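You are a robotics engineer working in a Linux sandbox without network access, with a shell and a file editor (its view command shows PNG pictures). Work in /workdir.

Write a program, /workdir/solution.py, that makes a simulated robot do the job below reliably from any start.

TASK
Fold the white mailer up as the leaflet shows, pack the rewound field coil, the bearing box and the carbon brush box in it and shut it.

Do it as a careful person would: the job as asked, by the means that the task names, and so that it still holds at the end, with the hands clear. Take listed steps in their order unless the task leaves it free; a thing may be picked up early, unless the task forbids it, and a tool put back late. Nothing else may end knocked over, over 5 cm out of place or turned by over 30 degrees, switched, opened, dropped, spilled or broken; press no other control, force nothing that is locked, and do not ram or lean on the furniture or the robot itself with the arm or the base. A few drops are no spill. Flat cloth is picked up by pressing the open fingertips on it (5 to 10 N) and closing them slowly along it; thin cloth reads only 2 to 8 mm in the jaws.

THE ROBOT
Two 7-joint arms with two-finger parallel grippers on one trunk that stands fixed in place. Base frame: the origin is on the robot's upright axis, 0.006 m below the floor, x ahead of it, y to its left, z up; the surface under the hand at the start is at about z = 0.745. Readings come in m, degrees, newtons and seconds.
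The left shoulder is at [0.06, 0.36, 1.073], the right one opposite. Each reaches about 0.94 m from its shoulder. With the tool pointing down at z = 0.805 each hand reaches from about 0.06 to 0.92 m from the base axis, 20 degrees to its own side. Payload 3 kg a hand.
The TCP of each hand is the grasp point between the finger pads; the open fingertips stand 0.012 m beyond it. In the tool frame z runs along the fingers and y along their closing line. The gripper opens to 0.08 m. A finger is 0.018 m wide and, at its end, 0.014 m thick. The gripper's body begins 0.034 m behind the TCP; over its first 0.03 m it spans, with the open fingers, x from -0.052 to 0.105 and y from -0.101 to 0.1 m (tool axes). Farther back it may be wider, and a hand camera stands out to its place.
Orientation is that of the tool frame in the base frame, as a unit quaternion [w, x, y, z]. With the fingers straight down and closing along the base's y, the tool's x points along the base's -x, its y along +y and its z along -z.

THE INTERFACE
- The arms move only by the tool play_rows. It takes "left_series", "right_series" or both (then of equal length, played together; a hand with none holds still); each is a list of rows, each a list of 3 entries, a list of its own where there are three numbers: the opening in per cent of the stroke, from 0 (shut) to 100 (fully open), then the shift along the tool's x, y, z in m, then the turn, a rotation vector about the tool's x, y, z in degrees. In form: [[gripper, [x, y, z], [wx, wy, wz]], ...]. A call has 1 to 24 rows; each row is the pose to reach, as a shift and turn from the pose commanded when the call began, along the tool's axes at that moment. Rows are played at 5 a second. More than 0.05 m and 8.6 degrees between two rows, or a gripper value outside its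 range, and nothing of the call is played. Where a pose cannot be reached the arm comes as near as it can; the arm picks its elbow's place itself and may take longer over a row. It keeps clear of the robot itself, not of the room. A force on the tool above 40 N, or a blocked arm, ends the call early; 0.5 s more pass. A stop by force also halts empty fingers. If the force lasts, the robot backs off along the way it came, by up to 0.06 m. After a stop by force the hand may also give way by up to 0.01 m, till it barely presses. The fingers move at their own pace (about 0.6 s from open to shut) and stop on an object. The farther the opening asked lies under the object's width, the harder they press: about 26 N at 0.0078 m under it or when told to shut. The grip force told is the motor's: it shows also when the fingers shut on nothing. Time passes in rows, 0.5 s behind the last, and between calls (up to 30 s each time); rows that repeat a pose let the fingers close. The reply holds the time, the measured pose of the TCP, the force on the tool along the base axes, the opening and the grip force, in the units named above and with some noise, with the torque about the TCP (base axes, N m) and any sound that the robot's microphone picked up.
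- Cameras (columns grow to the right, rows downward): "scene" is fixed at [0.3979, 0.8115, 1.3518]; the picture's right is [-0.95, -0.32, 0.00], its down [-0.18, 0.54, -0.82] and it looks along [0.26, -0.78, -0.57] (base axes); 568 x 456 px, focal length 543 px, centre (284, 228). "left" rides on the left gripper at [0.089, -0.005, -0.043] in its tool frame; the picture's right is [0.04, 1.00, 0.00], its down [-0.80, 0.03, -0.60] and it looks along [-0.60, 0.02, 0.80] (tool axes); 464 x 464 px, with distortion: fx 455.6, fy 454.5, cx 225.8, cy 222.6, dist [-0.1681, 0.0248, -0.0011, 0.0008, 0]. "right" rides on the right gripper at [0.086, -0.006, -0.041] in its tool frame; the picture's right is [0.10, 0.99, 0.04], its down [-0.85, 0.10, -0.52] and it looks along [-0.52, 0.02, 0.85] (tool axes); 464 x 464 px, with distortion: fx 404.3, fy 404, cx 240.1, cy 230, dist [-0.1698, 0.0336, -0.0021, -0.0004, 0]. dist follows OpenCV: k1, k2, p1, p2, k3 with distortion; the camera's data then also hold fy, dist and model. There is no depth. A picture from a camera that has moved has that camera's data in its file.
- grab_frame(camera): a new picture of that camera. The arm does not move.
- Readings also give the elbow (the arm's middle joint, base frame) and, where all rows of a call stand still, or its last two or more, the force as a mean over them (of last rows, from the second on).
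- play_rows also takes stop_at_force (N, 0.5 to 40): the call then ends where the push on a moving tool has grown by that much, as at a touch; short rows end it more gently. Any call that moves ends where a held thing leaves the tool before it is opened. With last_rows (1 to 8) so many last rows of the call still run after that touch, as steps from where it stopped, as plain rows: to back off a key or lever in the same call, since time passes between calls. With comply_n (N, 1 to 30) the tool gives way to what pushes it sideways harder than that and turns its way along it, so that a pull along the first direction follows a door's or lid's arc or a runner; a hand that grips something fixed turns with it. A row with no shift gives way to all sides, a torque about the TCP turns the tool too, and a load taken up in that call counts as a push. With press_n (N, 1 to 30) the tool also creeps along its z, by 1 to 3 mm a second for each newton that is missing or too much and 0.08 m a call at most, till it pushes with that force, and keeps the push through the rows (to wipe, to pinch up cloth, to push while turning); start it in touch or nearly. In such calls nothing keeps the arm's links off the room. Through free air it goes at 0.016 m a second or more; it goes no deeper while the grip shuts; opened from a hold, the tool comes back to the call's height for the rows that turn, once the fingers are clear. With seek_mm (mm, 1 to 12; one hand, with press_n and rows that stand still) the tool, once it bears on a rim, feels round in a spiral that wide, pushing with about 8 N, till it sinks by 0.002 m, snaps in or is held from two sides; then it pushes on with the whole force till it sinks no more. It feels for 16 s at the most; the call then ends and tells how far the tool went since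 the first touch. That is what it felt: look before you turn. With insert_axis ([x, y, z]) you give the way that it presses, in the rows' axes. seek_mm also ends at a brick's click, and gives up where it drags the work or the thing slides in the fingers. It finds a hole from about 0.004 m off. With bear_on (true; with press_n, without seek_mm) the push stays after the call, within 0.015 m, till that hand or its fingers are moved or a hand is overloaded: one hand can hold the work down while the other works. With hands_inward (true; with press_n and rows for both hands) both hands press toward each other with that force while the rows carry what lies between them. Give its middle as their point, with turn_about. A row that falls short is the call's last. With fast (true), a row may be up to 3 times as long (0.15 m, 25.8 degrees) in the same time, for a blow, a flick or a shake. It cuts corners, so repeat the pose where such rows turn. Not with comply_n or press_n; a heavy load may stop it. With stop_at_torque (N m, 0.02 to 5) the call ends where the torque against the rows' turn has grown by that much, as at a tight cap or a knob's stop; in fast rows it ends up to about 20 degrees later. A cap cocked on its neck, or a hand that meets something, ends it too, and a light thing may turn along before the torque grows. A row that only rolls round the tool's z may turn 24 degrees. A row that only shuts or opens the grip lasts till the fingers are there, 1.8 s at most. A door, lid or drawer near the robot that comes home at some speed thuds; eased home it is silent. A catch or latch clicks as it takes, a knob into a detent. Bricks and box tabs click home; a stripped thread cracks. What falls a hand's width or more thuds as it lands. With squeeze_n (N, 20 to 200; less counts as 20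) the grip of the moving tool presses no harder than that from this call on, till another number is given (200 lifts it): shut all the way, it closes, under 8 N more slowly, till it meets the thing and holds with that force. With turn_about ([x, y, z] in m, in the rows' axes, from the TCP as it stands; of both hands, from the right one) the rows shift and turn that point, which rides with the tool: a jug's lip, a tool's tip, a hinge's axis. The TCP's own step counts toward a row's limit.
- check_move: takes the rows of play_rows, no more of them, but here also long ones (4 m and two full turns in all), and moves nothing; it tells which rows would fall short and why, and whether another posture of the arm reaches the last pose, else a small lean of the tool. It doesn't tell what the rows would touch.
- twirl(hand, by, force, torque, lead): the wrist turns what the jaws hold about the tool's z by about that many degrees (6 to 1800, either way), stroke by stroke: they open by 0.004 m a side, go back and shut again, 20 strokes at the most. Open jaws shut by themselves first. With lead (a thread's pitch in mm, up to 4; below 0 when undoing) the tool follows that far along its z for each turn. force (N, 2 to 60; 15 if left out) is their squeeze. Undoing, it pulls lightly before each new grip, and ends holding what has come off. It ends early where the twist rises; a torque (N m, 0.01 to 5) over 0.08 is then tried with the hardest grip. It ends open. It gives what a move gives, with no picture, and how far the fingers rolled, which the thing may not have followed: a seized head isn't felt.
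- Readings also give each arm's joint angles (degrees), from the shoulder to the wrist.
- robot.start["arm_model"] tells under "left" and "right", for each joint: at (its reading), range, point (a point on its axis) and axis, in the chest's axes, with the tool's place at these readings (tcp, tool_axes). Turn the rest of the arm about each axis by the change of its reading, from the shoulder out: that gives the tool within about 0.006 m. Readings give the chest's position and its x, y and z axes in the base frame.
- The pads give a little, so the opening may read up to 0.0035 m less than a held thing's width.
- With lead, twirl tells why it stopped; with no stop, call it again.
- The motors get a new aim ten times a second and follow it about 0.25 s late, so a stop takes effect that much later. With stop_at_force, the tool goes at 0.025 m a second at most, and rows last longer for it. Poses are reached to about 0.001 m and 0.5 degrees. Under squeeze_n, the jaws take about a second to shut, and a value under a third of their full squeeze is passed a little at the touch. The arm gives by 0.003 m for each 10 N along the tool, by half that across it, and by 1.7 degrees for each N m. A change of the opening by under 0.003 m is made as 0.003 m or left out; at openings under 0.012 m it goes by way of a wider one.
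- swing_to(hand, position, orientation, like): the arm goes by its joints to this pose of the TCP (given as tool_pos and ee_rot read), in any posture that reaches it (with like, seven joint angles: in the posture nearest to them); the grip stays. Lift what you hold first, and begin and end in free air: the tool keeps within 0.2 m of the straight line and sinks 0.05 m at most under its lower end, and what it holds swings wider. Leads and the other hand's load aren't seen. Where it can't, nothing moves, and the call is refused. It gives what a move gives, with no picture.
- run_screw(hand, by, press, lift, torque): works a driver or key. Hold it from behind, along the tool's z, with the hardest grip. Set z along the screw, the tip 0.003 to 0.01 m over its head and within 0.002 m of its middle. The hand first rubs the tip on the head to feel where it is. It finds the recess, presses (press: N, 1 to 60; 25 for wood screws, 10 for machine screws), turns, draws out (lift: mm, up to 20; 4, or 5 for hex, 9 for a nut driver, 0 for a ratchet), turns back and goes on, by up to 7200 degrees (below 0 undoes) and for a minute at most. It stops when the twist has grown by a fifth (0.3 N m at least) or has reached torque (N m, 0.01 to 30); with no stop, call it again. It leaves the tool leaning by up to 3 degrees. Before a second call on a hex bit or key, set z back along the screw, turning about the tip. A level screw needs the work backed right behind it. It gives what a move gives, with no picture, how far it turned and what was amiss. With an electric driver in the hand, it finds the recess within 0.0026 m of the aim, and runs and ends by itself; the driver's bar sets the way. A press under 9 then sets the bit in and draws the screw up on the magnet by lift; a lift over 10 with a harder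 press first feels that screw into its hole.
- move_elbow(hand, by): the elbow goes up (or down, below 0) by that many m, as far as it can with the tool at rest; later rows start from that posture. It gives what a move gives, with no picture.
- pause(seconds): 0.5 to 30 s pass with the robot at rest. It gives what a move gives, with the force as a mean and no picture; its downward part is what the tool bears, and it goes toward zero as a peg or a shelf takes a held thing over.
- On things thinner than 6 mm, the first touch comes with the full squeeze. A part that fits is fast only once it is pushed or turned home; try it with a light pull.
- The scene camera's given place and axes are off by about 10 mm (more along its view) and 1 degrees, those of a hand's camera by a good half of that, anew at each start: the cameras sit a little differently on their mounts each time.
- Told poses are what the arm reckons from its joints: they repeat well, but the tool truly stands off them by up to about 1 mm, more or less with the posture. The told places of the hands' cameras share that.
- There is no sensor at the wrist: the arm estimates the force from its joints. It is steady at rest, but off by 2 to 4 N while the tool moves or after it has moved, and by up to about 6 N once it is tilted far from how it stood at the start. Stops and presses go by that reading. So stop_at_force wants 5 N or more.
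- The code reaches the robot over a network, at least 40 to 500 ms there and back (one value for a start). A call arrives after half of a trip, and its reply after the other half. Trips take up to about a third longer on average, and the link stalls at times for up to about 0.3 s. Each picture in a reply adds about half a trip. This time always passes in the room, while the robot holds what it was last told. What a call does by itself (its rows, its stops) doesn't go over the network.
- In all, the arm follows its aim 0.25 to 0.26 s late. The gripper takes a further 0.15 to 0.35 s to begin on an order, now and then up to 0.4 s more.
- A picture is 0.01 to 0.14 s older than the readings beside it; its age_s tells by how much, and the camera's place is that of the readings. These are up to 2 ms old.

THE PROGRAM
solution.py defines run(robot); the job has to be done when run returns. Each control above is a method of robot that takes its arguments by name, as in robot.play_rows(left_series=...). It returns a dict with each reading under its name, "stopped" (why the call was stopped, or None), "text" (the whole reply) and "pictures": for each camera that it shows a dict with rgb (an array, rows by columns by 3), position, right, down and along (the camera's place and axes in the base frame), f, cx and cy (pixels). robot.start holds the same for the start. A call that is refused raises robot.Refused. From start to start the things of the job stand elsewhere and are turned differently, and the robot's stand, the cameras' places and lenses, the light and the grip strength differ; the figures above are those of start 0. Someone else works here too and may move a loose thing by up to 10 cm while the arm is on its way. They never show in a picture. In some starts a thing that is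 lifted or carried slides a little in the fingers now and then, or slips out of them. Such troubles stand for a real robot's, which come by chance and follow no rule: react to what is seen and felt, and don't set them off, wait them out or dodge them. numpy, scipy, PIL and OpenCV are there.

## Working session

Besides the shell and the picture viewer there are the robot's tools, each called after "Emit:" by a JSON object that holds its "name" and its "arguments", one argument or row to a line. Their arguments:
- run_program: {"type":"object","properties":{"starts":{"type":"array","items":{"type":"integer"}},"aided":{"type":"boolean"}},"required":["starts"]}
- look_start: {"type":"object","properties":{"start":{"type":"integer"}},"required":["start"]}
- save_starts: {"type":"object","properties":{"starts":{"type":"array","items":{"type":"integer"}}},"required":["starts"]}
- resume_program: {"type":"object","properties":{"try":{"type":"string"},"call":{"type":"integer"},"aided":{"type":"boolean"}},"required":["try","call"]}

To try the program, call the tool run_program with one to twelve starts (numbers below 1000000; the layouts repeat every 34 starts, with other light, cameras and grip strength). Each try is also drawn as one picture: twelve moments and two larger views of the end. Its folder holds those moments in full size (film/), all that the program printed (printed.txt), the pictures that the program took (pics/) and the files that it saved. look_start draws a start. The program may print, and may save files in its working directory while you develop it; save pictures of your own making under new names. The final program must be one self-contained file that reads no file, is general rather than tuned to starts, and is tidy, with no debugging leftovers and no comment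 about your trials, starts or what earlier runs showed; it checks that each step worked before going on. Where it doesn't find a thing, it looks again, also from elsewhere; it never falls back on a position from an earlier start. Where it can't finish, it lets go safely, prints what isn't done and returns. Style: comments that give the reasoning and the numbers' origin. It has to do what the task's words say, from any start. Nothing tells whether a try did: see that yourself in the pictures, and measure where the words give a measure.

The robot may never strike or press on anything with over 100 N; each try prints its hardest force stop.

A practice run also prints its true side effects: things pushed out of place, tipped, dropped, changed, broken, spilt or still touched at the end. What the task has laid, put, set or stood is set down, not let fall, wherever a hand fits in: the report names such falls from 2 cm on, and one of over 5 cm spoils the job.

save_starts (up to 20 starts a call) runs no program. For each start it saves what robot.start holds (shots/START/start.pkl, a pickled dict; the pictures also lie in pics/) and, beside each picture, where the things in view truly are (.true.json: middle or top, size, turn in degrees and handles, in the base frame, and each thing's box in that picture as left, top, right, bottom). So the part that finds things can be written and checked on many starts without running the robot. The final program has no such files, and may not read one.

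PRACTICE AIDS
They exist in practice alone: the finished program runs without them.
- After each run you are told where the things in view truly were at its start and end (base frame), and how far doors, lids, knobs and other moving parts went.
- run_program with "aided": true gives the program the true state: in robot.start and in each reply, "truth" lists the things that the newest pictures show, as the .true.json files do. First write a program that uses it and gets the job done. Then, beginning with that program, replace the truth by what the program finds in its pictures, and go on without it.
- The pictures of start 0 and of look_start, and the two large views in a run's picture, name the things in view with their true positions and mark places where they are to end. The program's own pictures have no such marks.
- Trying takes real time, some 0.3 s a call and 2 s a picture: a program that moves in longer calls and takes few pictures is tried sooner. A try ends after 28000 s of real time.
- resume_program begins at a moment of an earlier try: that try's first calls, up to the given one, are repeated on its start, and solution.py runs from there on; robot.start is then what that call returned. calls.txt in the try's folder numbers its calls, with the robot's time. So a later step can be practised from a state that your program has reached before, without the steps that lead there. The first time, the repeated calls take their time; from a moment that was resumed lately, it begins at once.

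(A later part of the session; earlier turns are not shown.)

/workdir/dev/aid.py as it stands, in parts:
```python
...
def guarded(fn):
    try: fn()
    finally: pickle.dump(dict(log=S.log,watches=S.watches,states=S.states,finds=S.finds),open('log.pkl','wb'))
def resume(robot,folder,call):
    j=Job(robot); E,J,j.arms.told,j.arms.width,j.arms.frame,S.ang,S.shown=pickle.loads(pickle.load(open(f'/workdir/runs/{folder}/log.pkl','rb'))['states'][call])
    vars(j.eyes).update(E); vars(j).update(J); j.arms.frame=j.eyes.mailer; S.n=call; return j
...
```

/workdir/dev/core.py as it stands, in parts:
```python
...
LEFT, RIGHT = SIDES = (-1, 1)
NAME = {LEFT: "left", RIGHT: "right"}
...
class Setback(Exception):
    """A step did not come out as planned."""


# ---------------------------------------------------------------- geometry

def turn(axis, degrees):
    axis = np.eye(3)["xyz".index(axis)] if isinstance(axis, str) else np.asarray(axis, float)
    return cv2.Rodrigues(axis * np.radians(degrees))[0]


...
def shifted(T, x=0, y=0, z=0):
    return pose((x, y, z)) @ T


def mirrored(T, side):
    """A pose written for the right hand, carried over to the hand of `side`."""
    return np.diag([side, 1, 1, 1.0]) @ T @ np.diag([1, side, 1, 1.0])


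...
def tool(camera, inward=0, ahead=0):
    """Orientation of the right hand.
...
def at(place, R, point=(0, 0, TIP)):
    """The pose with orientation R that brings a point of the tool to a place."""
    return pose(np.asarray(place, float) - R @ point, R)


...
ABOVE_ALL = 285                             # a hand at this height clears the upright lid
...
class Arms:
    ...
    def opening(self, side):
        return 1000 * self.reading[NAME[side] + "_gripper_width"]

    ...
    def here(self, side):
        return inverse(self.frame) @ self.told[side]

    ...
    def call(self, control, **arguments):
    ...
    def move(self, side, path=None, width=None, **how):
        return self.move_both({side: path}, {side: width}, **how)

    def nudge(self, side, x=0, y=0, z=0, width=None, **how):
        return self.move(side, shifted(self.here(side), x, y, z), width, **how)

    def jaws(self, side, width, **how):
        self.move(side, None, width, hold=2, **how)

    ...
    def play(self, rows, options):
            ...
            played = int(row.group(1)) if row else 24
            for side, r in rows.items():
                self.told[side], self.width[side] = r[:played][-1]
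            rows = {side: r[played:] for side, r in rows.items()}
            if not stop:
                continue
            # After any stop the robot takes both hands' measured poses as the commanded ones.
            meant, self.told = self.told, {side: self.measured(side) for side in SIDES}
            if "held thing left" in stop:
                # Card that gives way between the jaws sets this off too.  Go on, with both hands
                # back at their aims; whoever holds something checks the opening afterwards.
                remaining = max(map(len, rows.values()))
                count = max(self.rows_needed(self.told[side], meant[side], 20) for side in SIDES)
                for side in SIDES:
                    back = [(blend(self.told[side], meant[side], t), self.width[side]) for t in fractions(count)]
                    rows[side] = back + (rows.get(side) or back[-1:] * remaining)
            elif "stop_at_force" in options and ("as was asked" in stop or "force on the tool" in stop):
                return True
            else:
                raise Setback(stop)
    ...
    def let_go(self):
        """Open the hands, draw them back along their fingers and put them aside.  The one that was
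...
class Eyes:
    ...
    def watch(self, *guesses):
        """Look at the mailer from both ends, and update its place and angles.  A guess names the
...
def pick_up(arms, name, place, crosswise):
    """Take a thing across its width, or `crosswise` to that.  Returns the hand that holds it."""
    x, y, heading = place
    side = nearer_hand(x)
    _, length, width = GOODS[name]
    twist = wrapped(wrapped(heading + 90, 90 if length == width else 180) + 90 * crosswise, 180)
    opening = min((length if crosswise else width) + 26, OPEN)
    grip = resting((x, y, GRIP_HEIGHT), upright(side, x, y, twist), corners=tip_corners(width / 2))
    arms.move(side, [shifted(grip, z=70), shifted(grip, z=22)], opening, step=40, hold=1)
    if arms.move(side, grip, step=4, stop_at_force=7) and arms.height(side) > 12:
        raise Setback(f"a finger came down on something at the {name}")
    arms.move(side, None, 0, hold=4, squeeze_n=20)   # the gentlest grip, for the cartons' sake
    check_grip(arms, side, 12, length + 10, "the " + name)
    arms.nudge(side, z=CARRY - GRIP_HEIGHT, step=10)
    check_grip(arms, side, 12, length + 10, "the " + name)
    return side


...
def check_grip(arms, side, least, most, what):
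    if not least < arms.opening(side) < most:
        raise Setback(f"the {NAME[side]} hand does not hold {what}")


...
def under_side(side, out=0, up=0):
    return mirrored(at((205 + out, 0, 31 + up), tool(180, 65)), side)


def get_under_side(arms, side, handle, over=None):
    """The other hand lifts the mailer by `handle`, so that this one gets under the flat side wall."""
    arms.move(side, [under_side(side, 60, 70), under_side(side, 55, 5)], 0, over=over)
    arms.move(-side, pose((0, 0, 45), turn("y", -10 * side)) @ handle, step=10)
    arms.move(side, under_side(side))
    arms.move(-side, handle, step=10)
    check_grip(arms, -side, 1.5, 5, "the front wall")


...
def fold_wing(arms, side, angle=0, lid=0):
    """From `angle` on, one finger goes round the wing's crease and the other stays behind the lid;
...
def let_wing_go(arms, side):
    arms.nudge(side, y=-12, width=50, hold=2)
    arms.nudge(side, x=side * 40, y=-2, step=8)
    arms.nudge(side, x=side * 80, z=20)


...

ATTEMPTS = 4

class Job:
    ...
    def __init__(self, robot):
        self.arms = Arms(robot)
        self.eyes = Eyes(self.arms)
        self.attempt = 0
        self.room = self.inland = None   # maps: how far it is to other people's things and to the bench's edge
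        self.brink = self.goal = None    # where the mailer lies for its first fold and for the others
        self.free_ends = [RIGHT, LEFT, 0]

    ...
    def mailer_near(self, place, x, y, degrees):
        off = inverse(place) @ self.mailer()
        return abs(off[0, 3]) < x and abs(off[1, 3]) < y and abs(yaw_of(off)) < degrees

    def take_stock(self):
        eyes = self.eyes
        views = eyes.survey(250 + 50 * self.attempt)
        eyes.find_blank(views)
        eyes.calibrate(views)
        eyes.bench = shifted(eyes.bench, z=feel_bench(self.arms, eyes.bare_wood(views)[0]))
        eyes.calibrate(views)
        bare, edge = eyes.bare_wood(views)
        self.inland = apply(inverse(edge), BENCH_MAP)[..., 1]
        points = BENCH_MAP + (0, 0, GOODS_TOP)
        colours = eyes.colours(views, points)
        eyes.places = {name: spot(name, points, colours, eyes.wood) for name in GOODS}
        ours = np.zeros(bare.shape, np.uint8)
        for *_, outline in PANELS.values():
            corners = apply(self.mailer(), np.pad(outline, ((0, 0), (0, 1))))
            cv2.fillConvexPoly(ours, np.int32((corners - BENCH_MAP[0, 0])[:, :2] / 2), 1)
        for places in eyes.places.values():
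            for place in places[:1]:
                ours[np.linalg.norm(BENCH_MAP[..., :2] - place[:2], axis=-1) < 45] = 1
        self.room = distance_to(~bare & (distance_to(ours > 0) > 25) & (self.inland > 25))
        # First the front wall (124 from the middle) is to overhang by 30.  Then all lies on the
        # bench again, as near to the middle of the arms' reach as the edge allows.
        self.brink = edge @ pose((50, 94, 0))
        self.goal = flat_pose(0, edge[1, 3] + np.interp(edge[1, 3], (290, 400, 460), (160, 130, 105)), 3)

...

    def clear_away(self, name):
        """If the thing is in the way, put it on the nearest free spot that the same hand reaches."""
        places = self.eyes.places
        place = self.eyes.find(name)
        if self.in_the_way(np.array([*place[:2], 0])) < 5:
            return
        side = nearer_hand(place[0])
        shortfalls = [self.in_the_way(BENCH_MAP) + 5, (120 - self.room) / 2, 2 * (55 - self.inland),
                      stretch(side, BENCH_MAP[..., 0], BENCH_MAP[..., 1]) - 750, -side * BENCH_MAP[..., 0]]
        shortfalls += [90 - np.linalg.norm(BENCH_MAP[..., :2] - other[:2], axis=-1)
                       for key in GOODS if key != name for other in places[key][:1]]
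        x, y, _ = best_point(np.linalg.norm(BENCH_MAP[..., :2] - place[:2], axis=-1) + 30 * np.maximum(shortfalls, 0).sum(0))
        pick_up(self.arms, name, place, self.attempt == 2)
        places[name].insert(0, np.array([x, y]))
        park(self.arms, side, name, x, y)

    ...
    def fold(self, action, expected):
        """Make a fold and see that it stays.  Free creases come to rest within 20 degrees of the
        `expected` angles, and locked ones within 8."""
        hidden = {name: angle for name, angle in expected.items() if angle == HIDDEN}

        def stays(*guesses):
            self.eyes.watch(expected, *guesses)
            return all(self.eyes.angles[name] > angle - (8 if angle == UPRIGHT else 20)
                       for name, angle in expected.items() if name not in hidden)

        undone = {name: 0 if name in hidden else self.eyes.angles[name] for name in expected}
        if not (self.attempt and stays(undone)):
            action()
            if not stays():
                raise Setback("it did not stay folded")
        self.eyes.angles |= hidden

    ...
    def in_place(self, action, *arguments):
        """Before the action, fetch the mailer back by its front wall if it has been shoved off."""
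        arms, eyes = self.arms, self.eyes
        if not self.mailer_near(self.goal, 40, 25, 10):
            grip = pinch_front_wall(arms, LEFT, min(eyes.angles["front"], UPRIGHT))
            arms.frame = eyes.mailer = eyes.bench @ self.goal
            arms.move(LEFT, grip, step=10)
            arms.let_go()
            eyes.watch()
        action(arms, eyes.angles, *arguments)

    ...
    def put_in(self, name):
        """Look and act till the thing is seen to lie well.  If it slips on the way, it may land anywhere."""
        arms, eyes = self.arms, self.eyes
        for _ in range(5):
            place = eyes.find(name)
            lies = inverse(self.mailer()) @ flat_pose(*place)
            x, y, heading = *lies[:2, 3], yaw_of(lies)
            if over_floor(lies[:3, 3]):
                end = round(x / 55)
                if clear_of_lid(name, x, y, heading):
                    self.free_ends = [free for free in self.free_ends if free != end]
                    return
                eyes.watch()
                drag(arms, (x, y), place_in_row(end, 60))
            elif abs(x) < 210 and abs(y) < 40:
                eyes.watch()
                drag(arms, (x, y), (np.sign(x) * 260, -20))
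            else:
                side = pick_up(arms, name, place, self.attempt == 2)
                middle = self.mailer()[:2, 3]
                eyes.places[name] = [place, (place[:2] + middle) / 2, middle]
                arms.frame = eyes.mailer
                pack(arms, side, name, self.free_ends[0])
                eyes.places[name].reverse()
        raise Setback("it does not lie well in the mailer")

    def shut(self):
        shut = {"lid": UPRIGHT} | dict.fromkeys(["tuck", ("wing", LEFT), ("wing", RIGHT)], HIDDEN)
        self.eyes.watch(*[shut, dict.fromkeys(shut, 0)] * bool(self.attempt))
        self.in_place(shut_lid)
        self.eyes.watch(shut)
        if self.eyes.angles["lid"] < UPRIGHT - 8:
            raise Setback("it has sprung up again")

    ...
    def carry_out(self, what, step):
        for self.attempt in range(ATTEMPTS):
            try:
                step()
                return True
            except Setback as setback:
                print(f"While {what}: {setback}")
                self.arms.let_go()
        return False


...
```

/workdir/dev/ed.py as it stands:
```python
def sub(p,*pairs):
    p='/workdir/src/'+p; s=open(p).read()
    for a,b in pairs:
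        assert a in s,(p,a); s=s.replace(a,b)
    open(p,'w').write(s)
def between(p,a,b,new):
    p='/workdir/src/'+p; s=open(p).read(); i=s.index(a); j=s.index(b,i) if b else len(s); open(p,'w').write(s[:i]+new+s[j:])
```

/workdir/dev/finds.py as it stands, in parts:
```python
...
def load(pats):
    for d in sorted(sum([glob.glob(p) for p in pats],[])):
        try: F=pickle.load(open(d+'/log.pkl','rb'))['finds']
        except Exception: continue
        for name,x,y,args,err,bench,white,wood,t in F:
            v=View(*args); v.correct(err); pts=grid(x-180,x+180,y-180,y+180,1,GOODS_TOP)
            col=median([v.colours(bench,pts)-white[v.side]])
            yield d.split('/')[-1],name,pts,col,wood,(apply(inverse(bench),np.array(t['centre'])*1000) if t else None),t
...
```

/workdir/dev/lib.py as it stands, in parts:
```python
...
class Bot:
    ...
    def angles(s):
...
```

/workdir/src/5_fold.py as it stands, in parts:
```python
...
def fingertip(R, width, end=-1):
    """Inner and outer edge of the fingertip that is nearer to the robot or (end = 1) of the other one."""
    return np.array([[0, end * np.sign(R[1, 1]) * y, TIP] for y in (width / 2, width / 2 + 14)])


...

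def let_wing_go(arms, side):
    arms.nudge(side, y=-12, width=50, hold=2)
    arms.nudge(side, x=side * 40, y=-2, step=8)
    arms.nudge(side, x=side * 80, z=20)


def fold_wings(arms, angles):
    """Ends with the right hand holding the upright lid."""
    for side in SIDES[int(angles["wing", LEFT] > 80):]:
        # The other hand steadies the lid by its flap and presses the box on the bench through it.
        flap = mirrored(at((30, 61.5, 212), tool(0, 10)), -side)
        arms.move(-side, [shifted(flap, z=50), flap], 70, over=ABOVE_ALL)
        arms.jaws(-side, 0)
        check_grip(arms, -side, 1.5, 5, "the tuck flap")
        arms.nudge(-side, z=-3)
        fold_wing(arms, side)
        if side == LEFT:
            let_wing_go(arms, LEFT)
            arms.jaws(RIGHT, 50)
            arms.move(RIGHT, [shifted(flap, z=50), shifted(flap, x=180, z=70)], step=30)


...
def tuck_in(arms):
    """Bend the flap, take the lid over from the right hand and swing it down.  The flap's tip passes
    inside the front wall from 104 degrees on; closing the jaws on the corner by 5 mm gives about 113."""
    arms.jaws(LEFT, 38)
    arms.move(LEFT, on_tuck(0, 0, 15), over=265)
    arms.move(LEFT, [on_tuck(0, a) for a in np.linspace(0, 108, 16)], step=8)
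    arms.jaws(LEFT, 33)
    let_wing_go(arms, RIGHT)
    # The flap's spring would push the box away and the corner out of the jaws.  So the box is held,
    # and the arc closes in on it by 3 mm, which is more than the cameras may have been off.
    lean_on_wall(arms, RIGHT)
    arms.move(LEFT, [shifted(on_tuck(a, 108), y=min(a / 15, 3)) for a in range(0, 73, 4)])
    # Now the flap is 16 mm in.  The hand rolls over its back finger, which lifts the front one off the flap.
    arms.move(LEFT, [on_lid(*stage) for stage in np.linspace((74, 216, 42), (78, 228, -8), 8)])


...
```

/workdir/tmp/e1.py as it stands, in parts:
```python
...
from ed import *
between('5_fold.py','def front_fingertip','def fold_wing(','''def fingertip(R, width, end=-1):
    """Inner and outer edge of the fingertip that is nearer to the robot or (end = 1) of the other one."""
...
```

```bash
cd /workdir; grep -h "let_wing_go" runs/0[678]*/out.txt | grep -o "[lr]w=[0-9]*" | sort | uniq -c | sort -k1nr | head -20; grep "   !" runs/088_start43/out.txt | cut -c1-200
```

```text
     34 rw=103
     23 lw=93
     17 lw=132
     10 rw=136
      9 lw=133
      9 lw=94
      8 lw=131
      8 rw=138
      7 rw=134
      6 rw=135
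      5 lw=92
      4 rw=137
      3 rw=104
      2 lw=134
      2 rw=139
      2 rw=141
      1 lw=130
      1 rw=106
      1 rw=108
      1 rw=110
   ! 22 {'stopped': 'stopped in row 20 (left hand): the held thing left the tool; the commanded pose is now the measured one'}
   ! 73 {'stopped': 'stopped in row 9 (left hand): the force on the tool passed its limit at 40 N (the readings are from after the stop); the commanded pose is now the measured one'}
   ! 221 {'stopped': 'stopped in row 6 (right hand): the held thing left the tool; the commanded pose is now the measured one'}
   ! 224 {'stopped': 'stopped in row 3 (right hand): the held thing left the tool; the commanded pose is now the measured one'}
   ! 227 {'heard': 'click, click'}
   ! 263 {'stopped': 'stopped in row 6 (left hand): the held thing left the tool; the commanded pose is now the measured one'}
   ! 266 {'stopped': 'stopped in row 3 (left hand): the held thing left the tool; the commanded pose is now the measured one'}
   ! 271 {'heard': 'click, click'}
   ! 306 {'stopped': 'stopped in row 4 (left hand): the held thing left the tool; the commanded pose is now the measured one'}
   ! 373 {'stopped': 'stopped in row 3 (left hand): the held thing left the tool; the commanded pose is now the measured one'}
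   ! 394 {'stopped': 'stopped in row 4 (left hand): the force on the tool passed its limit at 50 N (the readings are from after the stop); the commanded pose is now the measured one'}
   ! 405 {'stopped': 'stopped in row 4 (left hand): the force on the tool passed its limit at 52 N (the readings are from after the stop); the commanded pose is now the measured one'}
   ! 416 {'stopped': 'stopped in row 4 (left hand): the force on the tool passed its limit at 46 N (the readings are from after the stop); the commanded pose is now the measured one'}
```

```bash
cd /workdir && ./rg 088_start43 68 76 && cat > solution.py <<'F'
import sys; sys.path.insert(0,'/workdir/dev')
import core, aid
from core import *
def run(robot):
    j=aid.resume(robot,'088_start43',348); arms=j.arms
    def go():
        for side in SIDES:
            flap = mirrored(at((30, 61.5, 212), tool(0, 10)), -side)
            arms.move(-side, [shifted(flap, z=50), flap], 70, over=ABOVE_ALL)
            arms.jaws(-side, 0); arms.nudge(-side, z=-3)
            fold_wing(arms, side)
            if side==LEFT: arms.call('pause',seconds=15)
            let_wing_go(arms, side)
            arms.jaws(-side, 50)
            arms.move(-side, [shifted(flap, z=50), shifted(flap, x=-side*180, z=70)], step=30)
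        j.eyes.watch()
    aid.guarded(go)
F
```

```text
68 set_down:20 R[416,508,77 F0,-1,1 g38.2] 
69 views_from:44 L[-250,378,488 F-1,0,1 g80.0] R[249,379,487 F-1,0,1 g79.5] 
72 slide_blank:78 L[-440,404,6 F-1,0,1 g0.0/27N] R[-94,616,5 F-2,-1,1 g0.0/27N] box -2,0,0/0,0,0 
   ! 73 {'stopped': 'stopped in row 9 (left hand): the force on the tool passed its limit at 40 N (the readings are from after the stop); the commanded pose is now the measured one'}
73 slide_blank:82 L[-440,404,0 F-2,0,0 g0.0] 
74 slide_blank:82 L[-440,404,0 F-2,-2,6 g0.0] 
75 slide_blank:82 L[-440,404,0 F-2,0,0 g0.0] 
76 slide_blank:86 L[-440,404,2 F-2,0,0 g0.0] 
```

Emit:
{"name": "resume_program", "arguments": {
  "try": "088_start43",
  "call": 348,
  "aided": true
}}

```text
start 43: the program ran to its end; ended at 822 s after 30 calls; force stops 0; side effects: none; picture: runs/092_start43/film.png
truly, at the start (base frame, m): white mailer middle [0.511, 0.266, 0.734], turned 149.0 degrees; rewound field coil middle [0.594, 0.032, 0.742], turned -121.0 degrees; white mailer inside top [0.509, 0.263, 0.736], turned 149.0 degrees; bearing box middle [0.528, 0.502, 0.741], turned 89.0 degrees; carbon brush box middle [0.627, -0.132, 0.742], turned -176.0 degrees; white mailer right outer wall middle [0.4, 0.334, 0.734], turned to -0.0 degrees (shut 90.0, open 0.0); white mailer right wall top middle [0.37, 0.352, 0.734], turned to -0.0 degrees (shut 90.0, open 0.0); white mailer right back ear middle [0.359, 0.252, 0.734], turned to -0.0 degrees (shut 90.0, open 0.0); white mailer right inner wall middle [0.341, 0.37, 0.734], turned to -0.0 degrees (shut 90.0, open 0.0); white mailer right front ear middle [0.454, 0.408, 0.734], turned to -0.0 degrees (shut 90.0, open 0.0);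 white mailer back wall middle [0.462, 0.187, 0.734], turned to -0.0 degrees (shut 90.0, open 0.0); white mailer left lid wing middle [0.509, 0.051, 0.734], turned to -0.0 degrees (shut 90.0, open 0.0); white mailer front wall middle [0.559, 0.346, 0.734], turned to -0.0 degrees (shut 90.0, open 0.0); white mailer left back ear middle [0.568, 0.124, 0.734], turned to -0.0 degrees (shut 90.0, open 0.0); white mailer right lid wing middle [0.32, 0.165, 0.734], turned to -0.0 degrees (shut 90.0, open 0.0); white mailer left inner wall middle [0.681, 0.163, 0.734], turned to -0.0 degrees (shut 90.0, open 0.0)
truly, at the end (base frame, m): white mailer middle [0.484, 0.004, 0.734], turned -86.0 degrees; rewound field coil middle [0.486, -0.04, 0.745], turned -177.0 degrees; white mailer inside top [0.488, 0.005, 0.736], turned -86.0 degrees; bearing box middle [0.477, 0.055, 0.744], turned 95.0 degrees; carbon brush box middle [0.48, 0.005, 0.745], turned -175.0 degrees; white mailer right lid wing middle [0.529, -0.079, 0.859], turned to 92.0 degrees (shut 90.0, open 0.0); white mailer left lid wing middle [0.517, 0.089, 0.859], turned to 103.4 degrees (shut 90.0, open 0.0); white mailer tuck flap middle [0.547, 0.009, 0.945], turned to 0.8 degrees (shut 90.0, open 0.0); white mailer left wall top middle [0.476, 0.099, 0.798], turned to 88.7 degrees (shut 90.0, open 0.0); white mailer right wall top middle [0.491, -0.091, 0.797], turned to 90.2 degrees (shut 90.0, open 0.0); white mailer lid middle [0.546, 0.009, 0.857], turned to -1.1 degrees (shut 90.0, open 0.0); white mailer left outer wall middle [0.476, 0.103, 0.766], turned to 89.6 degrees (shut 90.0, open 0.0); white mailer right outer wall middle [0.491, -0.094, 0.766], turned to 89.6 degrees (shut 90.0, open 0.0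); white mailer left front ear middle [0.442, 0.097, 0.765], turned to 89.5 degrees (shut 90.0, open 0.0); white mailer right front ear middle [0.456, -0.093, 0.765], turned to 89.5 degrees (shut 90.0, open 0.0); white mailer left inner wall middle [0.477, 0.095, 0.767], turned to 90.7 degrees (shut 90.0, open 0.0)
truly, parts that move: white mailer right outer wall turns from 90 (shut) to 0 (open) degrees: -0 at the start, -0 to 89.6 on the way, 89.6 at the end; white mailer right wall top turns from 90 (shut) to 0 (open) degrees: -0 at the start, -0 to 90.4 on the way, 90.2 at the end; white mailer right back ear turns from 90 (shut) to 0 (open) degrees: -0 at the start, -0 to 89.5 on the way, 89.5 at the end; white mailer right inner wall turns from 90 (shut) to 0 (open) degrees: -0 at the start, -0 to 89.1 on the way, 89.1 at the end; white mailer right front ear turns from 90 (shut) to 0 (open) degrees: -0 at the start, -0 to 89.5 on the way, 89.5 at the end; white mailer back wall turns from 90 (shut) to 0 (open) degrees: -0 at the start, -0 to 90.7 on the way, 90.2 at the end; white mailer left lid wing turns from 90 (shut) to 0 (open) degrees: -0 at the start, -0 to 172 on the way, 103.4 at the end; white mailer front wall turns from 90 (shut) to 0 (open) degrees: -0 at the start, -0 to 89.5 on the way, 89.5 at the end
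```

```bash
cd /workdir && ./lf 1 | cut -c1-160 | grep "w="
```

```text
354 fold_wing:82 L[-58,70,137 F-3,0,0 g50.3] box 2,0,0/0,0,1 lw=155
355 fold_wing:84 L[-56,60,137 F-3,2,-1 g7.0/9N] box 1,2,0/0,0,0 lw=172
357 let_wing_go:89 L[-56,48,137 F-1,2,-1 g49.8] box 1,-1,0/0,0,1 lw=133
358 let_wing_go:90 L[-96,45,137 F-2,2,-1 g49.8] lw=103
368 fold_wing:82 R[58,69,137 F-3,0,-5 g50.0] box 0,-1,0/0,0,0 rw=153
369 fold_wing:84 R[56,60,137 F-4,4,-6 g7.0/8N] box 0,0,0/0,0,0 rw=172
370 let_wing_go:89 R[57,48,137 F-3,3,-7 g49.8] box 1,-1,0/0,0,0 rw=132
371 let_wing_go:90 R[96,46,137 F-1,2,-6 g49.8] rw=92
== 378 watch q0.49 0s moved 0,-2,0d err 0.6,1.1,-0.4/-0.5 F=94(89) lw=0(103) rw=0(92)
```

```bash
cd /workdir && cat > tmp/e2.py <<'E'
import sys; sys.path.insert(0,'dev')
from ed import *
between('5_fold.py','def let_wing_go','def fold_wings','''def let_wing_go(arms, side):
    arms.jaws(side, 30)
    arms.nudge(side, y=-12, width=50, hold=2)
    arms.move(side, [shifted(arms.here(side), x=side * x, y=-2) for x in (40, 80)], step=8)


def square_wing(arms):
    """After serving as a handle, the right wing stays at 103 degrees.  The slanted front pad goes
    round its free edge (at y = 6) and draws it back to square."""
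    R = turn("z", -40) @ tool(180, 80)
    path = ((115, -15), (55, -10), (58, 13), (74, 13), (74, -10), (115, -15))
    arms.move(RIGHT, [at((x, y, 132), R, fingertip(R, OPEN)[0]) for x, y in path], OPEN, step=6)


''')
sub('5_fold.py',('''    let_wing_go(arms, RIGHT)
''','''    let_wing_go(arms, RIGHT)
    square_wing(arms)
'''))
E
python3 tmp/e2.py; ./res 088_start43 348 15 15
```

```text
(no output)
```

Emit:
{"name": "resume_program", "arguments": {
  "try": "088_start43",
  "call": 348,
  "aided": true
}}

```text
start 43: the program ran to its end; ended at 842 s after 45 calls; force stops 0; side effects: none; picture: runs/093_start43/film.png
truly, at the start (base frame, m): white mailer middle [0.511, 0.266, 0.734], turned 149.0 degrees; rewound field coil middle [0.594, 0.032, 0.742], turned -121.0 degrees; white mailer inside top [0.509, 0.263, 0.736], turned 149.0 degrees; bearing box middle [0.528, 0.502, 0.741], turned 89.0 degrees; carbon brush box middle [0.627, -0.132, 0.742], turned -176.0 degrees; white mailer right outer wall middle [0.4, 0.334, 0.734], turned to -0.0 degrees (shut 90.0, open 0.0); white mailer right wall top middle [0.37, 0.352, 0.734], turned to -0.0 degrees (shut 90.0, open 0.0); white mailer right back ear middle [0.359, 0.252, 0.734], turned to -0.0 degrees (shut 90.0, open 0.0); white mailer right inner wall middle [0.341, 0.37, 0.734], turned to -0.0 degrees (shut 90.0, open 0.0); white mailer right front ear middle [0.454, 0.408, 0.734], turned to -0.0 degrees (shut 90.0, open 0.0); white mailer back wall middle [0.462, 0.187, 0.734], turned to -0.0 degrees (shut 90.0, open 0.0); white mailer left lid wing middle [0.509, 0.051, 0.734], turned to -0.0 degrees (shut 90.0, open 0.0); white mailer front wall middle [0.559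, 0.346, 0.734], turned to -0.0 degrees (shut 90.0, open 0.0); white mailer left back ear middle [0.568, 0.124, 0.734], turned to -0.0 degrees (shut 90.0, open 0.0); white mailer right lid wing middle [0.32, 0.165, 0.734], turned to -0.0 degrees (shut 90.0, open 0.0); white mailer left inner wall middle [0.681, 0.163, 0.734], turned to -0.0 degrees (shut 90.0, open 0.0)
truly, at the end (base frame, m): white mailer left wall top middle [0.479, 0.1, 0.798], turned to 88.7 degrees (shut 90.0, open 0.0); white mailer right wall top middle [0.493, -0.09, 0.797], turned to 90.4 degrees (shut 90.0, open 0.0); white mailer left lid wing middle [0.479, 0.091, 0.772], turned to 93.0 degrees (shut 90.0, open 0.0); white mailer right lid wing middle [0.492, -0.081, 0.772], turned to 91.9 degrees (shut 90.0, open 0.0); white mailer left outer wall middle [0.478, 0.103, 0.766], turned to 89.6 degrees (shut 90.0, open 0.0); white mailer right outer wall middle [0.493, -0.093, 0.766], turned to 89.6 degrees (shut 90.0, open 0.0); white mailer left inner wall middle [0.479, 0.096, 0.767], turned to 90.6 degrees (shut 90.0, open 0.0); white mailer right inner wall middle [0.492, -0.086, 0.766], turned to 89.0 degrees (shut 90.0, open 0.0); white mailer lid middle [0.486, 0.005, 0.795], turned to 91.0 degrees (shut 90.0, open 0.0); white mailer front wall middle [0.424, 0.001, 0.766], turned to 89.2 degrees (shut 90.0, open 0.0); white mailer tuck flap middle [0.427, 0.001, 0.765], turned to 88.6 degrees (shut 90.0, open 0.0); white mailer back wall middle [0.546, 0.01, 0.766], turned to 91.2 degrees (shut 90.0, open 0.0)
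truly, parts that move: white mailer right outer wall turns from 90 (shut) to 0 (open) degrees: -0 at the start, -0 to 90 on the way, 89.6 at the end; white mailer right wall top turns from 90 (shut) to 0 (open) degrees: -0 at the start, -0 to 90.4 on the way, 90.4 at the end; white mailer right back ear turns from 90 (shut) to 0 (open) degrees: -0 at the start, -0 to 89.6 on the way, 89.6 at the end; white mailer right inner wall turns from 90 (shut) to 0 (open) degrees: -0 at the start, -0 to 89 on the way, 89 at the end; white mailer right front ear turns from 90 (shut) to 0 (open) degrees: -0 at the start, -0 to 89.6 on the way, 89.5 at the end; white mailer back wall turns from 90 (shut) to 0 (open) degrees: -0 at the start, -0 to 91.2 on the way, 91.2 at the end; white mailer left lid wing turns from 90 (shut) to 0 (open) degrees: -0 at the start, -0 to 172 on the way, 93 at the end; white mailer front wall turns from 90 (shut) to 0 (open) degrees: -0 at the start, -0 to 89.5 on the way, 89.2 at the end
```

```bash
cd /workdir && ./lf 1 350 | cut -c1-180
```

```text
/workdir/runs/093_start43/
== 351 watch q0.75 0s moved 0,0,0d err 0.2,1.4,-0.4/-0.4 F=94(89)
352 fold_wings:7 R[30,61,212 F0,0,-1 g70.0] box 1,1,0/0,0,0 
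353 fold_wings:8 R[30,61,212 F0,0,-1 g2.7/35N] box 0,1,0/0,0,0 
354 fold_wings:10 R[30,62,212 F1,0,5 g2.7/35N] 
356 fold_wing:81 L[-121,114,137 F-2,1,0 g50.0] 
357 fold_wing:82 L[-57,70,137 F-2,0,0 g50.3] box 1,0,0/0,0,0 lw=154
358 fold_wing:84 L[-56,60,137 F-2,1,0 g6.7/9N] box 0,2,0/0,0,0 lw=172
359 let_wing_go:89 L[-57,59,137 F-2,0,0 g30.0] lw=153
360 let_wing_go:90 L[-56,48,137 F-2,1,-2 g50.0] lw=131
361 let_wing_go:91 L[-136,46,137 F-2,2,0 g50.0] lw=93
362 fold_wings:14 R[30,62,211 F0,0,0 g50.0] 
363 fold_wings:15 R[210,62,282 F-1,1,2 g50.0] 
365 fold_wings:7 L[-30,62,212 F-1,0,0 g70.0] 
366 fold_wings:8 L[-30,62,212 F-2,0,0 g2.7/35N] box 1,1,0/0,0,0 
367 fold_wings:10 L[-30,62,212 F-2,-1,6 g2.7/35N] 
369 fold_wing:81 R[121,114,137 F-3,2,-6 g50.0] 
370 fold_wing:82 R[57,69,137 F-2,0,-5 g50.3] box 0,1,0/0,0,0 rw=152
371 fold_wing:84 R[56,60,137 F-4,5,-5 g7.0/7N] box 1,2,0/0,0,0 rw=172
372 tuck_in:57 L[-30,62,212 F-1,0,-1 g37.7] box 1,1,0/0,0,0 
373 tuck_in:58 L[0,109,219 F-1,0,1 g37.7] box 0,0,0/0,0,-1 
374 tuck_in:59 L[0,47,168 F-2,2,7 g38.0] box 0,1,0/0,0,0 T=106
375 tuck_in:60 L[0,48,168 F-1,3,5 g34.3/4N] R[56,59,137 F-1,0,-5 g6.5/29N] box 0,0,0/0,0,0 T=109
376 let_wing_go:89 R[56,60,137 F-2,1,-5 g30.5] rw=156
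377 let_wing_go:90 R[56,47,137 F-4,1,-5 g49.5] rw=133
378 let_wing_go:91 R[136,46,137 F-3,1,-6 g49.5] rw=103
   ! 379 {'stopped': 'stopped in row 5 (left hand): the held thing left the tool; the commanded pose is now the measured one'}
381 square_wing:99 R[141,15,132 F-2,2,-5 g79.5] box 0,1,0/0,0,0 T=114 rw=92
382 lean_on_wall:21 R[94,0,83 F-1,1,-6 g49.5] 
383 lean_on_wall:22 R[93,2,74 F-2,1,14 g49.5] 
384 tuck_in:66 L[-1,-39,80 F-1,-4,0 g32.5] L=74
385 tuck_in:68 L[0,-60,91 F-2,1,0 g32.0] T=99 L=79 B=91
386 shut_lid:82 L[0,-70,68 F-2,2,4 g32.3] T=89 L=91
387 shut_lid:84 L[-1,-71,126 F-1,0,0 g32.0] 
388 leave_wall:26 R[184,0,97 F-4,1,-5 g49.5] 
   ~ 393 left -15,-26,38,145,24,56,-59 > 23,-20,2,146,6,52,-45 0.4,-0.1,-0.6
== 393 watch q0.80 1s moved 0,-2,0d err 0.0,2.4,-0.4/-0.2 F=94(89) L=91 T=90 lw=90 rw=90
```

```bash
cd /workdir; for d in runs/08[078]_*; do grep -A1 "held thing left" $d/out.txt | grep -v "^--" | paste - - | sed -e "s/{'stopped': 'stopped in//; s/the held thing.*one'}//" | cut -c1-170; done | awk '{print}' | grep -v "press_tabs\|tuck_in\|let_wing" | head -50
```

```text
   ! 361  row 3 (left hand): 
   ! 326  row 8 (left hand): 	327 swing_down:92 L[0,-39,81 F0,-3,2 g33.8/3N] box -1,4,-1/0,0,-1 L=73
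   ! 34  row 6 (right hand): 	35 park:25 R[332,732,45 F0,-1,1 g3.7] 
   ! 215  row 4 (right hand): 
217 get_under_side:20 R[64,-62,77 F-1,0,-1 g0.0/26N] box 12,-3,0/0,0,-1 	   ! 247  row 5 (left hand): 
   ! 291  row 4 (right hand): 	292 pick_up:9 R[413,474,46 F1,1,1 g3.7] 
   ! 316  row 4 (right hand): 	317 pack:48 R[-2,-3,97 F-1,1,-1 g0.0/8N] 
   ! 22  row 20 (left hand): 	23 park:25 L[-432,696,45 F-2,0,0 g6.3] box -1,0,0/0,0,0 
   ! 306  row 4 (left hand): 	307 pick_up:9 L[-515,527,45 F-1,1,0 g10.5] 
```

```bash
cd /workdir && ./rg 088_start36 210 228; for d in runs/0[678]*_*; do grep -B1 "does not hold" $d/out.txt | grep -v "^--" | paste - - | cut -c1-220; done | grep -v "coil\|box$" | head -20; python3 - <<'E'
import pickle
L=pickle.load(open('/workdir/runs/088_start36/log.pkl','rb'))
E
grep -n "" runs/088_start36/calls.txt | sed -n 214,222p | cut -c1-400
```

```text
210 lock_second_side:49 L[-65,2,42 F-9,2,-1 g49.9] R[60,-62,44 F6,-2,-1 g3.1/35N] box 5,3,3/2,1,-2 F=91 lfe=150 lw=2 lbe=140
211 lock_second_side:50 L[-65,3,42 F-7,3,-1 g71.8] box 3,1,4/3,1,-1 lfe=160 lw=-1 lbe=162
212 lock_second_side:51 L[-64,1,42 F-5,2,-1 g48.4] box 2,2,5/3,1,-1 lfe=150 lbe=145
213 lock_second_side:52 L[-156,1,43 F-2,-1,1 g48.6] R[57,-63,43 F0,0,1 g2.9/34N] box -1,-2,1/1,1,0 lfe=88 lbe=86
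214 get_under_side:19 L[-260,1,36 F-1,-1,0 g0.0/26N] box -1,-2,1/0,0,0 
   ! 215 {'stopped': 'stopped in row 4 (right hand): the held thing left the tool; the commanded pose is now the measured one'}
   ! 216 {'stopped': 'stopped in row 1 (right hand): the held thing left the tool; the commanded pose is now the measured one'}
217 get_under_side:20 R[64,-62,77 F-1,0,-1 g0.0/26N] box 12,-3,0/0,0,-1 
218 get_under_side:21 L[-205,0,31 F-2,0,1 g0.0/26N] 
   ! 219 {'stopped': 'stopped in row 4 (right hand): the force on the tool passed its limit at 56 N (the readings are from after the stop); the commanded pose is now the measured one'}
219 get_under_side:22 R[62,-61,69 F-3,0,4 g0.0/26N] box 11,-3,0/0,0,-1 
## While locking the left wall: stopped in row 4 (right hand): the force on the tool passed its limit at 56 N (the readings are from after the stop); the commanded pose is now the measured one
220 let_go:55 R[63,-61,68 F-2,2,3 g34.8] box 12,-6,11/10,0,-1 
221 let_go:58 R[102,-62,142 F-1,1,0 g35.1] box 13,-8,0/0,0,-2 
222 let_go:60 R[419,-87,313 F-2,2,-2 g35.1] 
223 let_go:55 L[-205,0,31 F-1,0,-1 g35.1] 
224 let_go:58 L[-268,0,76 F0,0,1 g35.1] 
225 let_go:60 L[-422,-98,315 F-1,-1,0 g35.1] F=88
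226 views_from:44 L[-168,-30,298 F0,0,0 g80.1] R[170,-29,297 F-1,1,-1 g79.6] 
== 228 watch q0.67 5s moved 13,-8,-2d err 0.2,0.4,0.2/-0.2 F=89 lfe=90 lbe=93(86)
163 press_tabs_home:72 R[95,2,26 F-2,0,-1 g6.6] rbe=67	## lock1, attempt 1: the right hand does not hold its side wall
176 press_tabs_home:63 R[94,4,34 F-1,0,20 g23.9/28N] B=79 rt=40	## lock1, attempt 1: the right hand does not hold its side wall
348 shut_lid:60 R[29,61,212 F-1,1,-1 g0.0/21N] 	## While shutting the lid: the right hand does not hold the tuck flap
360 shut_lid:60 R[30,61,211 F-1,0,2 g0.0/21N] 	## While shutting the lid: the right hand does not hold the tuck flap
371 shut_lid:60 R[31,61,211 F-1,0,1 g0.0/20N] 	## While shutting the lid: the right hand does not hold the tuck flap
214:214 445.1 s play_rows
215:215 446.8 s play_rows
216:216 447.5 s play_rows
217:217 448.2 s play_rows
218:218 449.4 s play_rows
219:219 450.7 s play_rows
220:220 452.2 s play_rows
221:221 454.6 s play_rows
222:222 458.5 s play_rows
```

```bash
cd /workdir && cat > tmp/e3.py <<'E'
import sys; sys.path.insert(0,'dev')
from ed import *
sub('1_base.py',('''    """A step did not come out as planned."""
''','''    """A step did not come out as planned."""


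class Obstructed(Setback):
    """A finger found no room beside the thing that it was to take."""
'''))
sub('2_arms.py',('''            if "held thing left" in stop:
                # Card that gives way between the jaws sets this off too.  Go on, with both hands
                # back at their aims; whoever holds something checks the opening afterwards.
''','''            empty = any(self.opening(side) < 1 for side in SIDES if NAME[side] + " hand" in stop)
            if "held thing left" in stop and not empty:
                # Card that gives way between the jaws sets this off too.  Go on, with both hands
                # back at their aims; whoever holds something checks the opening afterwards.
'''))
sub('4_move.py',('raise Setback(f"a finger came down on something at','raise Obstructed(f"a finger came down on something at'))
sub('5_fold.py',('''    arms.move(side, under_side(side))
    arms.move(-side, handle, step=10)
    check_grip(arms, -side, 1.5, 5, "the front wall")
''','''    arms.move(side, under_side(side))
    check_grip(arms, -side, 1.5, 5, "the front wall")
    arms.move(-side, handle, step=10)
'''))
sub('6_job.py',('ATTEMPTS = 4','ATTEMPTS = 6'),
 ('        self.attempt = 0\n','        self.setbacks = []               # of the step in hand\n'),
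 ('250 + 50 * self.attempt','250 + 40 * len(self.setbacks)'),
 ('pick_up(self.arms, name, place, self.attempt == 2)','self.take(name, place)'),
 ('pick_up(arms, name, place, self.attempt == 2)','self.take(name, place)'),
 ('''    def clear_away(self''','''    def take(self, name, place):
        """One obstruction may mean that the thing has been moved; after two, its other sides are tried."""
        crosswise = sum(isinstance(setback, Obstructed) for setback in self.setbacks) in (2, 3)
        return pick_up(self.arms, name, place, crosswise)

    def clear_away(self'''),
 ('if not (self.attempt and stays','if not (self.setbacks and stays'),
 ('bool(self.attempt)','bool(self.setbacks)'),
 ('''        """Before the action, fetch the mailer back by its front wall if it has been shoved off."""''','''        """Before the action, fetch the open mailer back by its front wall if it has been shoved off."""'''),
 ('if not self.mailer_near(self.goal, 40, 25, 10):','if eyes.angles["lid"] < 15 and not self.mailer_near(self.goal, 40, 25, 10):'),
 ('''        for self.attempt in range(ATTEMPTS):
''','''        self.setbacks = []
        while len(self.setbacks) < ATTEMPTS:
'''),
 ('''                self.arms.let_go()
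        return False''','''                self.setbacks.append(setback)
                self.arms.let_go()
        return False'''))
E
python3 tmp/e3.py; ./full; grep -n "attempt" dev/core.py
```

```text
(no output)
```

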